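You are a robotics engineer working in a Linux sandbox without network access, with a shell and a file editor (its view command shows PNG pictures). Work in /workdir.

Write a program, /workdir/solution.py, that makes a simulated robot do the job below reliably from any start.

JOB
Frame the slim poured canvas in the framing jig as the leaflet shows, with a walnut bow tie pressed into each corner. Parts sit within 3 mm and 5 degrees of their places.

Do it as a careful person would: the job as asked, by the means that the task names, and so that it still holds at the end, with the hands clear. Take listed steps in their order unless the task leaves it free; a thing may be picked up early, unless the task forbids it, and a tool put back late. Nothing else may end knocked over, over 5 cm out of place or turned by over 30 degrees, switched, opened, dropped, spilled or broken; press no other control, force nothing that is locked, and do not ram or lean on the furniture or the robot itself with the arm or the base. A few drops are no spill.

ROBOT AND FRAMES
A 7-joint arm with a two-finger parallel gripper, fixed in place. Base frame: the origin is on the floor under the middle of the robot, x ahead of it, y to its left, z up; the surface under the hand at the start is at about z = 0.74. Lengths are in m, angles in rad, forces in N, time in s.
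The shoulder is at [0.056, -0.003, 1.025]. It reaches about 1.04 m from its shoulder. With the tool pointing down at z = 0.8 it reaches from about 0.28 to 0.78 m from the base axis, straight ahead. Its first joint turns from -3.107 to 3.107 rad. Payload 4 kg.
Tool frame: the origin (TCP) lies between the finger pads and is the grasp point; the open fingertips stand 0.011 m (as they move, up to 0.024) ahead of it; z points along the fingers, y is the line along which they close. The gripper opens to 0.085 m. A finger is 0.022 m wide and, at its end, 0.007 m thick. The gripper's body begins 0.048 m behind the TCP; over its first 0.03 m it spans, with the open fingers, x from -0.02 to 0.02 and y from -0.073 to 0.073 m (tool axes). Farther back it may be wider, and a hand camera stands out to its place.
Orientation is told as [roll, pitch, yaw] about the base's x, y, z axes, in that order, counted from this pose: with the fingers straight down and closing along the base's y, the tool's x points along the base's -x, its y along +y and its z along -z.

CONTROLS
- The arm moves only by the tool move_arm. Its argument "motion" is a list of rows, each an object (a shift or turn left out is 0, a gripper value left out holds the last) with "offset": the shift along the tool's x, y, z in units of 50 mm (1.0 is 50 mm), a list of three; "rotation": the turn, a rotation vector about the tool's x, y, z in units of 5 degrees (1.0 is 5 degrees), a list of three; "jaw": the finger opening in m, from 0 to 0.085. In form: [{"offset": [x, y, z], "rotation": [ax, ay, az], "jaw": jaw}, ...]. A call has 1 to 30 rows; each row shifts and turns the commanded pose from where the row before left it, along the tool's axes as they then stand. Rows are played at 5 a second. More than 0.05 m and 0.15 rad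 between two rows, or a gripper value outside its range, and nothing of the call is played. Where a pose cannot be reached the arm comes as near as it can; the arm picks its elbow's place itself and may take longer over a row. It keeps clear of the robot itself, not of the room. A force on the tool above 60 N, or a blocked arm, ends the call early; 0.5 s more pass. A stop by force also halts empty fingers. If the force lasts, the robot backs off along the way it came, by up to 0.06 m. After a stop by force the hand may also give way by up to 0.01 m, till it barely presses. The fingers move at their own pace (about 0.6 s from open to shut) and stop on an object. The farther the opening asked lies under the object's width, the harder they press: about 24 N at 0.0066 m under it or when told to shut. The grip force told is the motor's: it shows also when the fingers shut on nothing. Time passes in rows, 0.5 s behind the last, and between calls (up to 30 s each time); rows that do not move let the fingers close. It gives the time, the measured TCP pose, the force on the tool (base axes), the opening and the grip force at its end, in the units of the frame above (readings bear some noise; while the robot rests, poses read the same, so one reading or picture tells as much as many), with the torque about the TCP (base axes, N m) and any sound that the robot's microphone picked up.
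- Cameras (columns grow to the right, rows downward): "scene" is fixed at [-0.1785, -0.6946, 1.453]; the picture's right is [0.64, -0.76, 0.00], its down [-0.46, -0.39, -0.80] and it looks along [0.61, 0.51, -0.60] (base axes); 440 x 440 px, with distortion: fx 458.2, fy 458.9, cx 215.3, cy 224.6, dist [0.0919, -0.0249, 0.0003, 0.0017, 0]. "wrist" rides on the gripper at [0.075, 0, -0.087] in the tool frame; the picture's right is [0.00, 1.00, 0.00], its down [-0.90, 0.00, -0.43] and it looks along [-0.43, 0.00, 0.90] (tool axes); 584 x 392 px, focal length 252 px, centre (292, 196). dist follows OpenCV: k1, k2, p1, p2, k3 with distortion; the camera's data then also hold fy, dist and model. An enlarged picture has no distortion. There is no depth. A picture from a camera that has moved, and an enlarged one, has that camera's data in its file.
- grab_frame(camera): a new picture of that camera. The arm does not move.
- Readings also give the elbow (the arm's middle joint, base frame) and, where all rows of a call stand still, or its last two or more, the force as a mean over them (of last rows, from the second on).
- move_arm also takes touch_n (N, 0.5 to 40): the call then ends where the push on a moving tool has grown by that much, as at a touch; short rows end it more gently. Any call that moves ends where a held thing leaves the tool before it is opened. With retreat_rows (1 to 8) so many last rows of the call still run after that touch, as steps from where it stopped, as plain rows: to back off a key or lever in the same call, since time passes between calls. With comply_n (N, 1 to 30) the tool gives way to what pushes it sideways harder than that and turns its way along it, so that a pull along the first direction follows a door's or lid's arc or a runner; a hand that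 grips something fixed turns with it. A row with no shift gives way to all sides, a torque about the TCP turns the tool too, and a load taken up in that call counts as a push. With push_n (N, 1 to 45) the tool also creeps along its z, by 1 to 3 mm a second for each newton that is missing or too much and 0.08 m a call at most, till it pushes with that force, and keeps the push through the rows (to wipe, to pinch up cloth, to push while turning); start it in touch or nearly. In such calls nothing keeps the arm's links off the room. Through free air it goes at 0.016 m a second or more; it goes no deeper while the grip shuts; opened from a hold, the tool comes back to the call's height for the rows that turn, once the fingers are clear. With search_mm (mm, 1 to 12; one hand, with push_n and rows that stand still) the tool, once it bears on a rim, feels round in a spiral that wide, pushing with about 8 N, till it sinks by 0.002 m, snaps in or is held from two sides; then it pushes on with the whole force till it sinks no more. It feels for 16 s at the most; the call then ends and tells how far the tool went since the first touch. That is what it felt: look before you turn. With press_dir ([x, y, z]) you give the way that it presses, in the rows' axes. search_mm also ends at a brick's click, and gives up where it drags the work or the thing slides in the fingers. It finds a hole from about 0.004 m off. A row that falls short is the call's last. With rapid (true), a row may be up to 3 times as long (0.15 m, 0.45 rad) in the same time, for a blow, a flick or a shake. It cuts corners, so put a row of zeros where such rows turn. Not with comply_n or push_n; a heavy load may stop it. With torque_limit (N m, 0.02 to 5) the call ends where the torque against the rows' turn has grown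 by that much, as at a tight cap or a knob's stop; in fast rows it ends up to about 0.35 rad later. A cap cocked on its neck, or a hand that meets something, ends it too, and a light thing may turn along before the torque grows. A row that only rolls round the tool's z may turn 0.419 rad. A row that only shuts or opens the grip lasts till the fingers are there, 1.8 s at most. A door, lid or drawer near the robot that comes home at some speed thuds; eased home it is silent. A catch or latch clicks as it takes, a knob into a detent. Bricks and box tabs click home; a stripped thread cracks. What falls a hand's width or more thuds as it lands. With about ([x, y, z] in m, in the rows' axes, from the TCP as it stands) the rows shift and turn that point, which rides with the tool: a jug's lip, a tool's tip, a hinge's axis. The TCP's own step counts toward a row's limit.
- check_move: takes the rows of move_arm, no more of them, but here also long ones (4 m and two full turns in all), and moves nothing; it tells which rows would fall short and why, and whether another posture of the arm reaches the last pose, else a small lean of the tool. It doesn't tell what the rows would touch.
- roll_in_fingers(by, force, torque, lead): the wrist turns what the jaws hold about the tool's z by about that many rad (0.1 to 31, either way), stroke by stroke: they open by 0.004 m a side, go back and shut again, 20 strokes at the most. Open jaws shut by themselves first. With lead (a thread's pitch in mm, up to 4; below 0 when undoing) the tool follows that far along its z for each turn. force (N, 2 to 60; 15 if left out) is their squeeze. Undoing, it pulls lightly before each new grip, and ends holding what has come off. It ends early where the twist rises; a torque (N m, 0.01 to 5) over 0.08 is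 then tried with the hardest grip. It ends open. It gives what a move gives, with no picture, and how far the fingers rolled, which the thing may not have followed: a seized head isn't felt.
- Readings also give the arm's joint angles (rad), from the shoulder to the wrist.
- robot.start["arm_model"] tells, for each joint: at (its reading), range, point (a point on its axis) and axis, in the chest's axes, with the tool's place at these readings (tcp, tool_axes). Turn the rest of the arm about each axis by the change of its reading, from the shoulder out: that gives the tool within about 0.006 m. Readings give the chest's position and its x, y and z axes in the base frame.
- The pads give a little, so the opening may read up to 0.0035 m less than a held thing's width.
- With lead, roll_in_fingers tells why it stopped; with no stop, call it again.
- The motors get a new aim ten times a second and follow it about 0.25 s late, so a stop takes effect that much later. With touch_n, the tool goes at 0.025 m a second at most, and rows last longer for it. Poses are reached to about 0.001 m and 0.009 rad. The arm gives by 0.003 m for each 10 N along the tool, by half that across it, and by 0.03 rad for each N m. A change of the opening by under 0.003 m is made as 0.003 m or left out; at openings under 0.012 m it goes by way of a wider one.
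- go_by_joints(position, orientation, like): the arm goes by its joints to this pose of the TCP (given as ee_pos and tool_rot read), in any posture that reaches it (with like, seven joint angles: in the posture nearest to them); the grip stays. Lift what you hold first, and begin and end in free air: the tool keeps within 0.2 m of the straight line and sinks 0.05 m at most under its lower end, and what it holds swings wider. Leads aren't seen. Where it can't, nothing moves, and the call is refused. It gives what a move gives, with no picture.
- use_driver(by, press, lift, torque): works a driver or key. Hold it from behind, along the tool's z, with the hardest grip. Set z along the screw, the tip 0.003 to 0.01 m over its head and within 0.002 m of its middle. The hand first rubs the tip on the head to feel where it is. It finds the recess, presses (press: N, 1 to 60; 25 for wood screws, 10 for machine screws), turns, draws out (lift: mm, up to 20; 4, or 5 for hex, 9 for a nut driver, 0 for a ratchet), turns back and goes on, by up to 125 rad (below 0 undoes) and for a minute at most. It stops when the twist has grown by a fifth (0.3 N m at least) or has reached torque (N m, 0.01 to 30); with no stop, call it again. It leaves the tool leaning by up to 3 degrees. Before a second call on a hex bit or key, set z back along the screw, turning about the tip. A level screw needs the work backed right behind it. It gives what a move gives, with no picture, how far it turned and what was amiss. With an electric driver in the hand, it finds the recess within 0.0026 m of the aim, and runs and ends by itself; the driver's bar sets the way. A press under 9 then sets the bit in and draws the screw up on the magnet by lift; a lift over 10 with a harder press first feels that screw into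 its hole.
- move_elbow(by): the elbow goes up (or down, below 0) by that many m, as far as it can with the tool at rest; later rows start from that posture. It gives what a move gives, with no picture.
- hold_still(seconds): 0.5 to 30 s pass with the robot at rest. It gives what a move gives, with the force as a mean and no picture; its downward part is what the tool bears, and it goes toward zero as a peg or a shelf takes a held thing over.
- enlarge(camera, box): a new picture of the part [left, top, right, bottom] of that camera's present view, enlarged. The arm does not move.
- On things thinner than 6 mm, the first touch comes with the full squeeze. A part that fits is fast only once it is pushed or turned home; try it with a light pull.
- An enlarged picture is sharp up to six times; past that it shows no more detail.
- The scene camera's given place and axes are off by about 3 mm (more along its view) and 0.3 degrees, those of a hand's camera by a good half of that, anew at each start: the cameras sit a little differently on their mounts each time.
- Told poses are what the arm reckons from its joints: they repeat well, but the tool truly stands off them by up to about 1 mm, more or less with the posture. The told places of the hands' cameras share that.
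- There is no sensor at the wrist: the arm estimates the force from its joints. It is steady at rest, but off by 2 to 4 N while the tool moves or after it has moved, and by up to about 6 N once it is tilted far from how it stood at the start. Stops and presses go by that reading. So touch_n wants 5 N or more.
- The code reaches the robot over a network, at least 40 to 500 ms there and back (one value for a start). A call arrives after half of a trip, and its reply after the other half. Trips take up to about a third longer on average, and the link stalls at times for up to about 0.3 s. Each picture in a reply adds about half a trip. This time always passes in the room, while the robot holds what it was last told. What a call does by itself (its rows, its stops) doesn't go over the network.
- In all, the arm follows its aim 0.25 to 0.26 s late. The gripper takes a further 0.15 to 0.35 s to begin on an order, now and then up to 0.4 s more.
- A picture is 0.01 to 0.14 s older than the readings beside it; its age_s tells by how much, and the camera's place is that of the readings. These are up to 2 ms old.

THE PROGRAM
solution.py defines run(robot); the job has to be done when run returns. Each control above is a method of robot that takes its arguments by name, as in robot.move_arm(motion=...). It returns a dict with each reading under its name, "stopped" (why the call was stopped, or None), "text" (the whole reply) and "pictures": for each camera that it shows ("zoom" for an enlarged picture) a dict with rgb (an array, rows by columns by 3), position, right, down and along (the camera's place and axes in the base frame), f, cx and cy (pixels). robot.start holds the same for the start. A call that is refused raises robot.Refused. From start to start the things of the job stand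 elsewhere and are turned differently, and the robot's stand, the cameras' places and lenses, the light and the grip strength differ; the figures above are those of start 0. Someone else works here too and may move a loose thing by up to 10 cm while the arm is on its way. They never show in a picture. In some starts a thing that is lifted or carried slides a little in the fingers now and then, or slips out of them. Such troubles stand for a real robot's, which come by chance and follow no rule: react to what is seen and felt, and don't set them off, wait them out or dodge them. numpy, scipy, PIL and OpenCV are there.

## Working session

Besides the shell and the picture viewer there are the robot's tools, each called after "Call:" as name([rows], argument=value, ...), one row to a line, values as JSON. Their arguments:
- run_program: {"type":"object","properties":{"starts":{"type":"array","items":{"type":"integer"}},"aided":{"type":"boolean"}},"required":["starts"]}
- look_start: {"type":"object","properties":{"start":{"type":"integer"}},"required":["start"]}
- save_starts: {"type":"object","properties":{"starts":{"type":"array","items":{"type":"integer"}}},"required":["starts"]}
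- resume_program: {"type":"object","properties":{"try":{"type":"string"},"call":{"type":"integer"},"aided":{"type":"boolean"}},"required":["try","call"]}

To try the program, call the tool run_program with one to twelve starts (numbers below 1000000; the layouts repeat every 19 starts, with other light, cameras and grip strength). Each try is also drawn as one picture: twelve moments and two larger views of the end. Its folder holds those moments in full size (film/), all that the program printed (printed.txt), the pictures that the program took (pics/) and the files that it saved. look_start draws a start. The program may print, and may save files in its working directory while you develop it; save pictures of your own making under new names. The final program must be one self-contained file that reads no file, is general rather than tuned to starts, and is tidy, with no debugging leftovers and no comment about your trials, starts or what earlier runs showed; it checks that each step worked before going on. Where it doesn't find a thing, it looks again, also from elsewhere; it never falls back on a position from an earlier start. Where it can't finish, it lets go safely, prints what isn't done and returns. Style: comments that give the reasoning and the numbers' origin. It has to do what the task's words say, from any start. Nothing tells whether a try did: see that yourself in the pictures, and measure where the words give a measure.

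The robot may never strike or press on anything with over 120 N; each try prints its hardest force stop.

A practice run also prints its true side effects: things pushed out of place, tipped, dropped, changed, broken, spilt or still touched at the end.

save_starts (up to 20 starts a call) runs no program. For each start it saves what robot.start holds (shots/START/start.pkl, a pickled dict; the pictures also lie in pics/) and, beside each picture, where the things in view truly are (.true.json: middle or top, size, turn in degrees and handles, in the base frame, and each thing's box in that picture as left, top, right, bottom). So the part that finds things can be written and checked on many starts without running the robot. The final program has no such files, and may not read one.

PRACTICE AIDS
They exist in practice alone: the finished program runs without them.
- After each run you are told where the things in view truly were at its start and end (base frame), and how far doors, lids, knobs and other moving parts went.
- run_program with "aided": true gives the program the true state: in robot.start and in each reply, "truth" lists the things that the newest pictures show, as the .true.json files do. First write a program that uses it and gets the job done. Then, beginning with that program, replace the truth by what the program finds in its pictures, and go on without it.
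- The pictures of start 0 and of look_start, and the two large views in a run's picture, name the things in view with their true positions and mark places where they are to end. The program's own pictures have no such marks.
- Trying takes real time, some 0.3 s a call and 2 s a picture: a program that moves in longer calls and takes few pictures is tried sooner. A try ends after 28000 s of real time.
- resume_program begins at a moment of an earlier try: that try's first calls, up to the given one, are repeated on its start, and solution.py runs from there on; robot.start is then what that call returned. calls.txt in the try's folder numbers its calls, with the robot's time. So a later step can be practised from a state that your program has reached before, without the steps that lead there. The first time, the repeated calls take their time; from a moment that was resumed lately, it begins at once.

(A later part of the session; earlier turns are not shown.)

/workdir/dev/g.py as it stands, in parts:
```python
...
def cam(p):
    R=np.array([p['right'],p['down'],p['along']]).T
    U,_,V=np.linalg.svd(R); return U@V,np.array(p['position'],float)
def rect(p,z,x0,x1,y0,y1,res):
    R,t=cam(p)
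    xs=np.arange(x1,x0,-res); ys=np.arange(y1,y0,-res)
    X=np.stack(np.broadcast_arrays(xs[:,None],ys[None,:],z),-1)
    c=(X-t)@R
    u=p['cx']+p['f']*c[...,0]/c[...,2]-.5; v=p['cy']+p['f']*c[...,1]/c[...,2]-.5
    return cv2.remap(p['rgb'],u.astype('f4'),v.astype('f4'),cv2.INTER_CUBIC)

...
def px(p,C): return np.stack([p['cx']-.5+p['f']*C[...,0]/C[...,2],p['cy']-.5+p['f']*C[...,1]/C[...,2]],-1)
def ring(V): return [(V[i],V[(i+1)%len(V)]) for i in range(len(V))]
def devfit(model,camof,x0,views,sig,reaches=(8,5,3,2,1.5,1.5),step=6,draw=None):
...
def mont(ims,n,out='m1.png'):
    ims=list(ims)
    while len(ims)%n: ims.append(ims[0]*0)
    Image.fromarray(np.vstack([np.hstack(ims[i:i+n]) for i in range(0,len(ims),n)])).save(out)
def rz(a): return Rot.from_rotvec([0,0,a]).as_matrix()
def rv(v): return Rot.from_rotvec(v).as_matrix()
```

```bash
cd /workdir; ls runs/008_*/survey.pkl runs/007_start0/survey.pkl | wc -l; python3 - <<'E'
import sys; sys.path.insert(0,'dev')
from g import *
ims=[]
for s in (3,11):
    S=pickle.load(open(f'runs/008_start{s}/survey.pkl','rb'))
    if S[0]['position'][1]>0: S=S[::-1]
    ims+=[S[i]['rgb'] for i in (1,3,5)]
mont(ims,3)
# median mosaics
out=[]
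for s in (1,3,5,11):
    S=pickle.load(open(f'runs/008_start{s}/survey.pkl','rb')); A=[]
    for p in S:
        q=dict(p); m=np.zeros((392,584),'u1'); cv2.fillPoly(m,[np.array([(0,0),(583,0),(583,290),(470,280),(415,225),(370,225),(370,345),(214,345),(214,225),(165,225),(110,280),(0,290)])],255)
        q['rgb']=np.dstack([p['rgb'],m]); r=rect(q,0.745,0.15,1.0,-0.85,0.7,0.002).astype('f4'); r[r[...,3]<255]=np.nan; A.append(r[...,:3])
    import warnings; warnings.simplefilter('ignore')
    out.append(np.nan_to_num(np.nanmedian(A,0)).astype('u1'))
mont(out,2,'m2.png')
E
```

```text
13
```

View /workdir/m1.png

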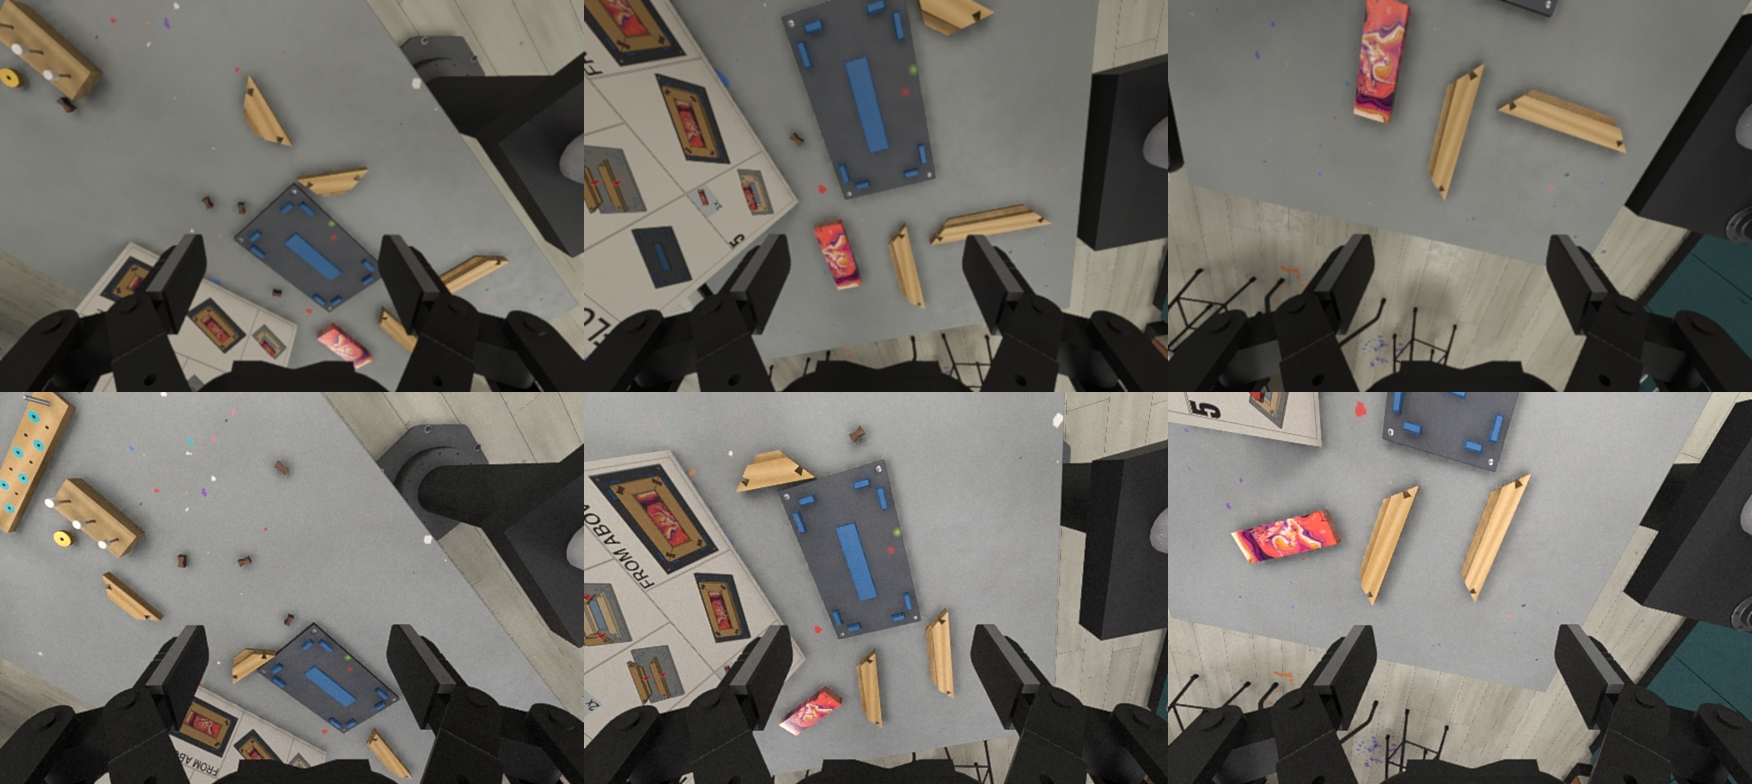

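View /workdir/m2.png

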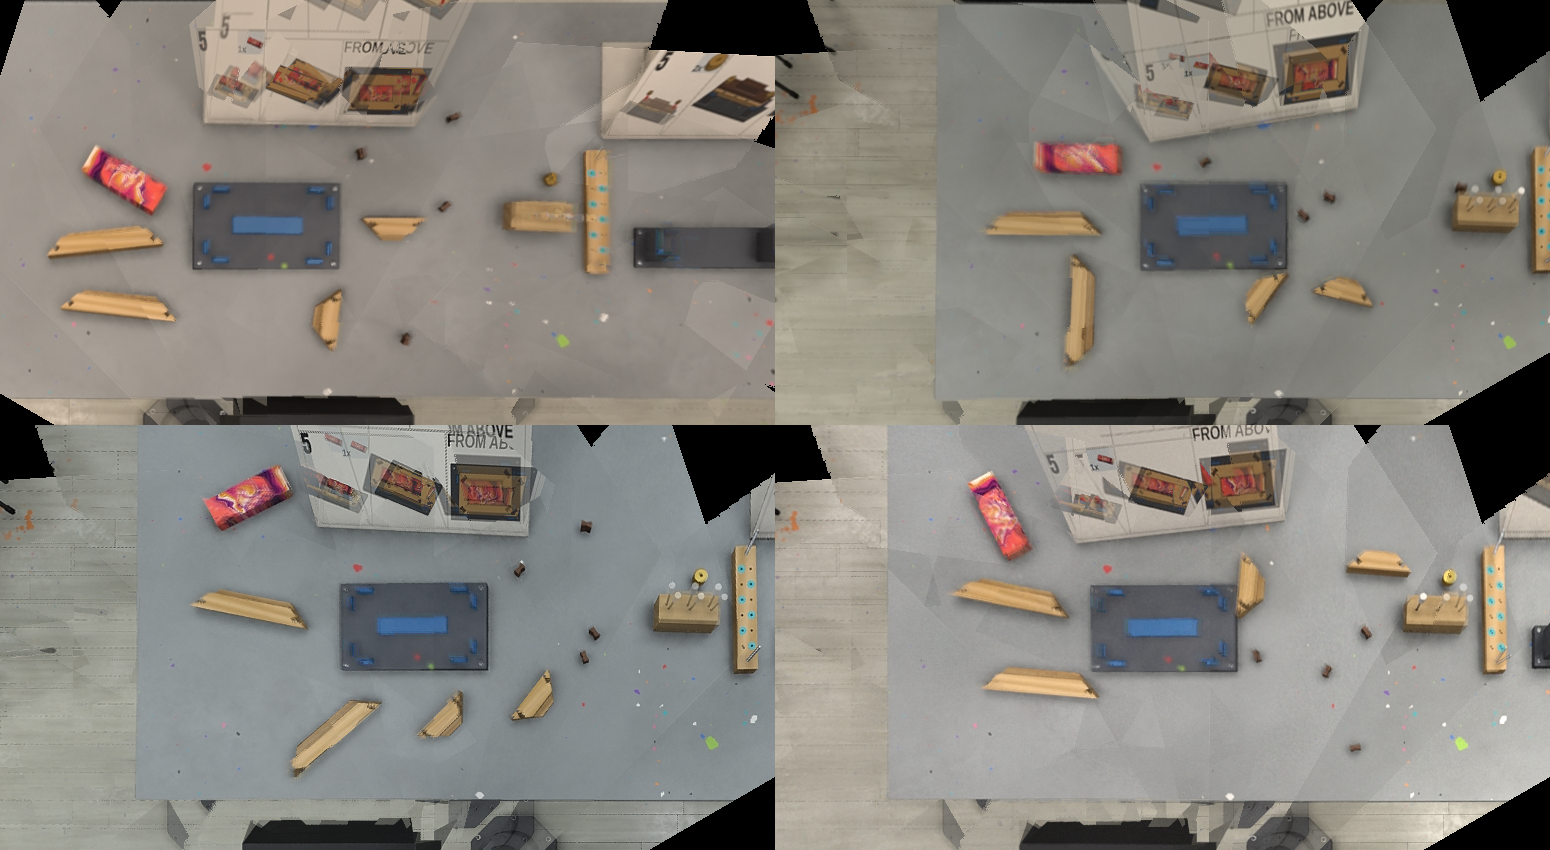

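```bash
cd /workdir; df -h . | tail -1; cat >> dev/g.py <<'E'
import json,glob
def truth(s):
    seen={}
    for c in ('scene','wrist'):
        for t in json.load(open(f'/workdir/shots/{s%19}/pics/000_{c}.true.json'))['things']: seen[(t['name'],tuple(t['centre']))]=t
    return list(seen.values())
def survey(s): return pickle.load(open(f'/workdir/runs/008_start{s}/survey.pkl' if s else '/workdir/runs/007_start0/survey.pkl','rb'))
E
python3 - <<'E'
import sys; sys.path.insert(0,'dev')
from g import *
np.set_printoptions(precision=2)
for s in range(13):
    S=survey(s); ref=np.median(np.vstack([p['rgb'][:220:4,150:430:4].reshape(-1,3) for p in S]),0)
    D={}
    for t in truth(s):
        k=t['name'].split()[0]
        if k not in('long','walnut','slim'): continue
        a,b=(np.array(t['size'][:2])/2*{'long':(.6,.3),'walnut':(.5,.25),'slim':(.9,.8)}[k])
        G=np.array([(x,y,t['size'][2]/2) for x in np.linspace(-a,a,9) for y in np.linspace(-b,b,5)])@rz(np.radians(t['yaw'])).T+t['centre']
        for p in S:
            R,c=cam(p); u=px(p,(G-c)@R).round().astype(int)
            if u[:,0].min()<0 or u[:,0].max()>583 or u[:,1].min()<0 or u[:,1].max()>220: continue
            n=np.log((p['rgb'][u[:,1],u[:,0]]+4.)/(ref+4)); D.setdefault(k,[]).append(np.c_[n[:,0]-n[:,1],n[:,1]-n[:,2],n.mean(1)])
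    print(s,ref.astype(int),*[f"{k[:4]} a{np.percentile(np.vstack(v)[:,0],[5,95])} b{np.percentile(np.vstack(v)[:,1],[5,95])} L{np.percentile(np.vstack(v)[:,2],[5,95])}" for k,v in D.items()][::1])
# leaflet: rectify on trial planes
import json
p=json.load(open('runs/004_start0/pics/002_wrist.json')); p['rgb']=np.array(Image.open('runs/004_start0/pics/002_wrist.png').convert('RGB'))
q=json.load(open('runs/003_start0/pics/002_wrist.json')); q['rgb']=np.array(Image.open('runs/003_start0/pics/002_wrist.png').convert('RGB'))
out=[]
for pp in (p,q,survey(0)[2],survey(0)[3]):
    lean=np.radians(28); J=rz(np.radians(-1)); o=np.array([.798-.133*np.tan(lean),-.251,.74])
    v,u=np.mgrid[.33:-.03:-.0007,.25:-.25:-.0007]
    X=np.stack([v*np.sin(lean),u,v*np.cos(lean)],-1)@J.T+o; R,c=cam(pp); U=px(pp,(X-c)@R).astype('f4')
    out.append(cv2.remap(pp['rgb'],U[...,0],U[...,1],cv2.INTER_CUBIC))
mont(out,2)
E
```

```text
/dev/vda        252G  1.7G   80G   2% /
0 [150 143 130] long a[0.16 0.22] b[0.26 0.42] L[-0.04  0.22] waln a[0.21 0.3 ] b[0.11 0.2 ] L[-0.54 -0.36] slim a[0.26 1.15] b[-0.83  0.35] L[-0.69  0.26]
1 [149 141 132] long a[0.17 0.22] b[0.29 0.42] L[-0.    0.24] waln a[0.09 0.29] b[0.03 0.18] L[-0.7  -0.11] slim a[0.2  1.14] b[-0.91  0.42] L[-0.84  0.36]
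2 [135 142 140] long a[0.18 0.24] b[0.29 0.44] L[-0.11  0.15] waln a[0.08 0.31] b[0.02 0.2 ] L[-0.83 -0.21] slim a[0.23 1.26] b[-0.84  0.35] L[-0.87  0.36]
3 [135 133 125] long a[0.16 0.21] b[0.25 0.37] L[-0.16  0.25] waln a[0.18 0.29] b[0.09 0.18] L[-0.74 -0.4 ] slim a[0.26 1.14] b[-0.9   0.36] L[-0.86  0.27]
4 [155 160 152] long a[0.16 0.22] b[0.26 0.38] L[-0.02  0.21] waln a[0.18 0.3 ] b[0.07 0.18] L[-0.69 -0.37] slim a[0.24 1.09] b[-0.84  0.38] L[-0.7   0.26]
5 [136 143 143] long a[0.17 0.23] b[0.24 0.41] L[-0.02  0.22] waln a[0.25 0.32] b[0.13 0.2 ] L[-0.65 -0.44] slim a[0.25 1.32] b[-1.1   0.29] L[-1.    0.33]
6 [158 165 159] long a[0.17 0.21] b[0.26 0.38] L[0.02 0.23] waln a[0.08 0.28] b[0.02 0.16] L[-0.54 -0.16] slim a[0.17 1.  ] b[-0.76  0.44] L[-0.62  0.35]
7 [130 140 137] long a[0.17 0.23] b[0.28 0.42] L[-0.04  0.2 ] waln a[0.17 0.31] b[0.07 0.18] L[-0.62 -0.33] slim a[0.28 1.13] b[-0.84  0.27] L[-0.66  0.29]
8 [138 143 139] long a[0.17 0.22] b[0.26 0.41] L[-0.12  0.16] waln a[0.04 0.33] b[0.02 0.22] L[-0.98 -0.2 ] slim a[0.17 1.17] b[-0.93  0.28] L[-0.88  0.27]
9 [154 155 143] long a[0.16 0.22] b[0.27 0.41] L[-0.04  0.17] waln a[0.08 0.28] b[0.02 0.16] L[-0.61 -0.22] slim a[0.09 1.16] b[-0.71  0.29] L[-0.68  0.39]
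10 [164 164 145] long a[0.16 0.21] b[0.25 0.37] L[-0.01  0.18] waln a[0.22 0.32] b[0.09 0.19] L[-0.95 -0.29] slim a[0.26 1.11] b[-0.88  0.43] L[-0.95  0.18]
11 [168 166 161] long a[0.15 0.22] b[0.26 0.41] L[-0.03  0.22] waln a[0.2 0.3] b[0.11 0.2 ] L[-0.7  -0.37] slim a[0.18 1.07] b[-0.79  0.31] L[-0.71  0.27]
12 [125 127 126] long a[0.17 0.22] b[0.25 0.39] L[-0.07  0.18] waln a[0.15 0.31] b[0.07 0.21] L[-0.69 -0.42] slim a[0.22 1.2 ] b[-0.91  0.28] L[-0.79  0.29]
```

View /workdir/m1.png

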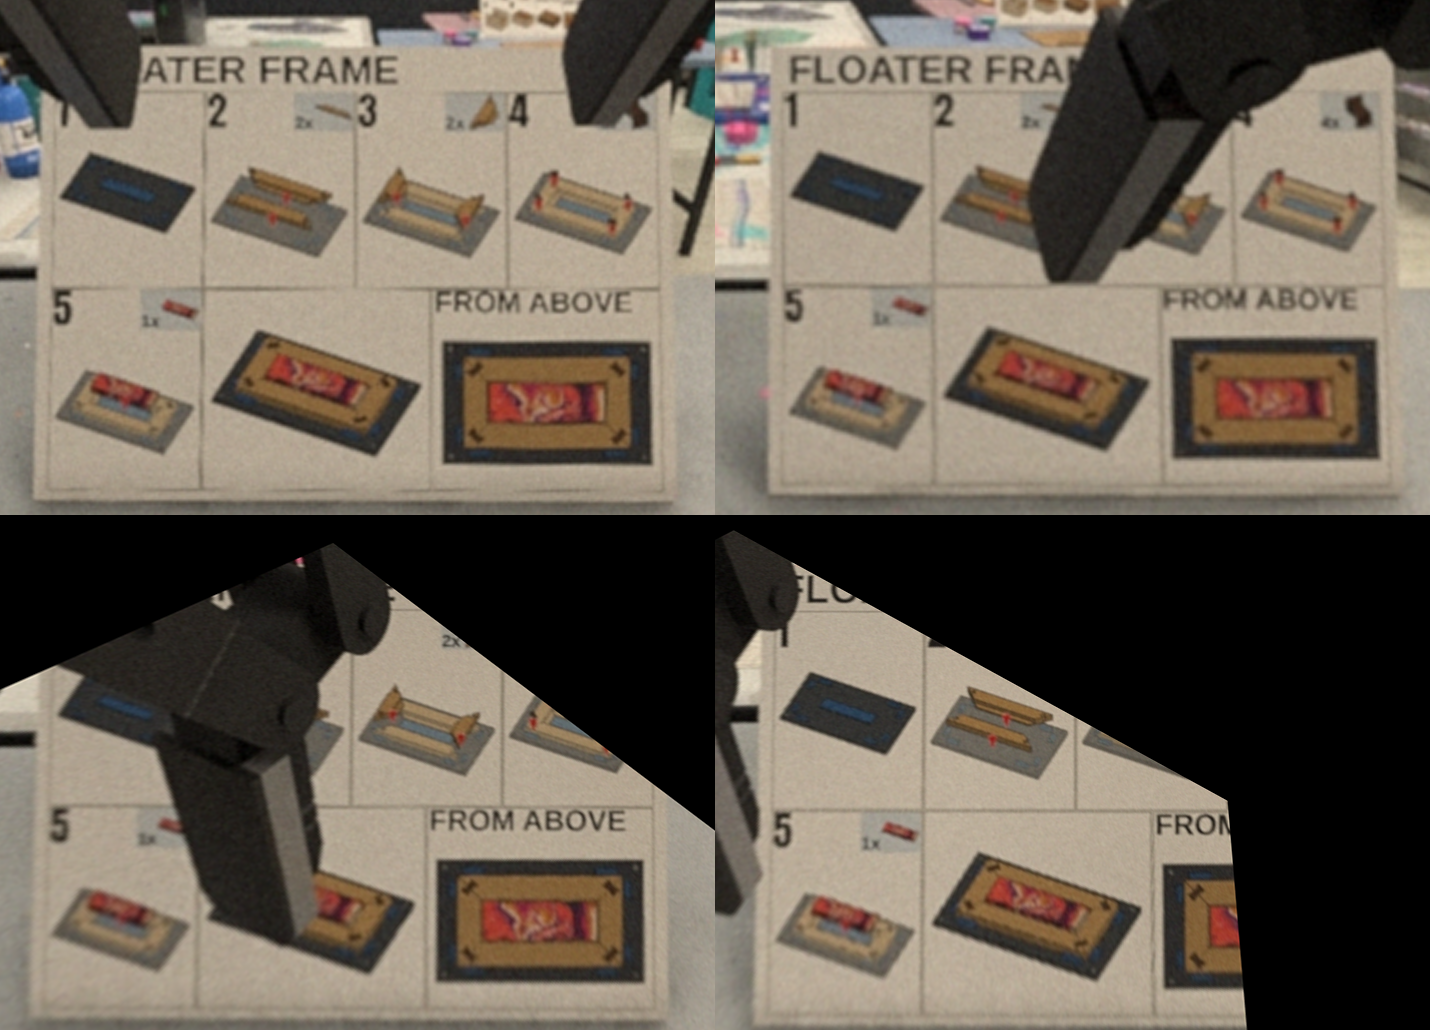

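```bash
cd /workdir; cat > dev/leaf.py <<'E'
import sys; sys.path.insert(0,'dev')
from g import *
V=[]
for f in ('runs/004_start0/pics/002_wrist','runs/003_start0/pics/002_wrist'):
    p=json.load(open(f+'.json')); p['rgb']=np.array(Image.open(f+'.png').convert('RGB')); V.append(p)
V+=survey(0)[2:4]
c=np.load('dev/jig0.npy')[4:10].copy(); c[2]-=.002
uv=lambda x,y:(.25-x*.0007+.003,.33-y*.0007+.016)
P0=np.array([uv(*a) for a in [(35,500),(672,502),(665,44),(50,46), (444,342),(652,342),(652,464),(444,463), (258,328),(421,377),(378,456),(212,404), (90,152),(195,186),(166,233),(61,199)]])
def model(x,sol=True):
    P=x[5:].reshape(-1,2); X=np.c_[P[:,1]*np.sin(x[4]),P[:,0],P[:,1]*np.cos(x[4])]
    return np.array(sum([ring(X[i:i+4]) for i in range(0,16,4)],[])),[]
def camof(x,k):
    R,t=cam(V[k]); t=t+R@c[:3]; R=R@rv(c[3:]); J=rz(x[3]); return J.T@R,J.T@(t-x[:3])
x0=np.r_[.7195,-.252,.74,np.radians(-1),np.radians(29.5),P0.ravel()]
sig=np.r_[.01,.01,1e-6,.1,.1,[.001]*32]
x=devfit(model,camof,x0,V,sig,reaches=(6,6,4,4,3,2,2),step=3); sig[5:]=.01
x=devfit(model,camof,x,V,sig,reaches=(3,2,2,1.5),step=3)
print(x[:3],np.degrees(x[3:5])); print((x[5:].reshape(4,8)*1e3).round(0))
E
python3 dev/leaf.py
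```

```text
n 1260 rms 1.0625390613714258 med 0.6751738167685122
n 1217 rms 0.7544428260115563 med 0.37071596807232005
[ 0.71130625 -0.25546532  0.73999999] [ 2.49224687 31.72172652]
[[ 217.    6. -211.  -12. -225.  321.  214.  322.]
 [ -54.  101. -204.   96. -201.   20.  -52.   27.]
 [  77.  119.  -37.   78.  -11.   26.  101.   69.]
 [ 197.  245.  118.  217.  134.  185.  206.  209.]]
```

```bash
cd /workdir; python3 - <<'E'
s=open('dev/leaf.py').read()
s=s[:s.index("uv=lambda")]+'''
lean=np.radians(28); J=rz(np.radians(-1)); o=np.array([.798-.133*np.tan(lean),-.251,.74])
def X(x,y): v=.33-y*.0007; u=.25-x*.0007; return J@np.array([v*np.sin(lean),u,v*np.cos(lean)])+o
def tri(*pts):
    A=np.zeros((3,3));b=np.zeros(3)
    for k,p in enumerate(pts):
        if p is None: continue
        e=np.array(V[k]['position']); d=X(*p)-e; d/=np.linalg.norm(d); M=np.eye(3)-np.outer(d,d); A+=M; b+=M@e
    return np.linalg.solve(A,b)
for pts in [((444,342),(458,338),(437,345)),((652,464),(663,459),(643,467)),((35,500),(53,494),(28,502)),((672,502),(682,494),(665,505)),((202,288),(219,285),(195,290),(208,296)),((205,92),(217,92),None,(213,105))]: print(tri(*pts).round(4))
for lean_d in (28,30,32):
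  lean2=np.radians(lean_d); o2=np.array([.7175,-.251,.74]); e=np.array(V[0]['position']); n=J@np.array([np.cos(lean2),0,-np.sin(lean2)])
  def uv(x,y):
    d=X(x,y)-e; P=J.T@(e+d*((o2-e)@n)/(d@n)-o2); return P[1],np.hypot(P[0],P[2])*np.sign(P[2])
  P0=np.array([uv(*a) for a in [(35,500),(672,502),(665,44),(50,46), (444,342),(652,342),(652,464),(444,463), (258,328),(421,377),(378,456),(212,404), (90,152),(195,186),(166,233),(61,199)]])
  def model(x,sol=True):
    P=x[5:].reshape(-1,2); X=np.c_[P[:,1]*np.sin(x[4]),P[:,0],P[:,1]*np.cos(x[4])]
    return np.array(sum([ring(X[i:i+4]) for i in range(0,16,4)],[])),[]
  def camof(x,k):
    R,t=cam(V[k]); t=t+R@c[:3]; R=R@rv(c[3:]); J=rz(x[3]); return J.T@R,J.T@(t-x[:3])
  x0=np.r_[o2,np.radians(-1),lean2,P0.ravel()]
  sig=np.r_[.01,.01,1e-6,.003,.03,[.0003]*32]
  x=devfit(model,camof,x0,V,sig,reaches=(4,4,3,2,2),step=3); sig[5:]=.003
  x=devfit(model,camof,x,V,sig,reaches=(3,2,2,1.5),step=3)
  print(x[:3],np.degrees(x[3:5])); print((x[5:].reshape(4,8)*1e3).round(0))
'''
open('dev/leaf.py','w').write(s)
E
python3 dev/leaf.py
```

```text
[ 0.7511 -0.3096  0.8345]
[ 0.7106 -0.4461  0.7631]
[ 0.7058 -0.0383  0.7436]
[ 0.6994 -0.4599  0.7408]
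[ 0.7709 -0.1502  0.8664]
[ 0.8334 -0.1528  0.9782]
n 1497 rms 1.031782387657992 med 0.6701649748660607
n 1518 rms 0.7804493540838358 med 0.2760667705337495
[ 0.71459118 -0.25202186  0.74000002] [-0.92692916 26.76909432]
[[ 223.   -8. -213.  -10. -209.  298.  211.  300.]
 [ -57.  100. -201.  101. -201.   16.  -58.   16.]
 [  67.  108.  -45.   70.  -14.   20.   99.   59.]
 [ 180.  230.  108.  206.  129.  174.  201.  199.]]
n 1439 rms 1.0015517073391837 med 0.6856918907737137
n 1462 rms 0.7875843112715432 med 0.2517047661408236
[ 0.71318521 -0.25127217  0.74000001] [-0.81188429 28.70891975]
[[ 221.   -6. -213.   -9. -211.  302.  216.  303.]
 [ -58.  100. -202.  101. -202.   17.  -58.   17.]
 [  66.  108.  -44.   71.  -16.   21.   98.   59.]
 [ 183.  231.  113.  208.  132.  174.  204.  199.]]
n 1435 rms 1.0417180865399485 med 0.6562253971340226
n 1392 rms 0.7391393460509027 med 0.30244393185731433
[ 0.713216   -0.25029687  0.74000001] [-0.42854725 30.91516993]
[[ 219.   -5. -215.  -10. -215.  307.  220.  308.]
 [ -56.   99. -204.   98. -203.   15.  -56.   17.]
 [  69.  108.  -44.   70.  -16.   20.  101.   60.]
 [ 187.  231.  115.  207.  132.  173.  207.  199.]]
```

```bash
cd /workdir; sed -i 's/for lean_d in (28,30,32)/for lean_d in (28,)/; s/o2=np.array(\[.7175,-.251,.74\])/o2=np.array([.7015,-.249,.74])/' dev/leaf.py; python3 dev/leaf.py | tail -7
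```

```text
n 1534 rms 0.9109784387150791 med 0.5340748581877022
n 1555 rms 0.6008709415010118 med 0.2736046515542192
[ 0.70266424 -0.24764659  0.74000001] [-0.95539029 28.04882377]
[[ 211.    3. -207.    2. -204.  303.  206.  304.]
 [ -60.  110. -198.  107. -198.   27.  -60.   27.]
 [  64.  115.  -48.   81.  -16.   32.   94.   69.]
 [ 175.  233.  104.  210.  124.  179.  195.  203.]]
```

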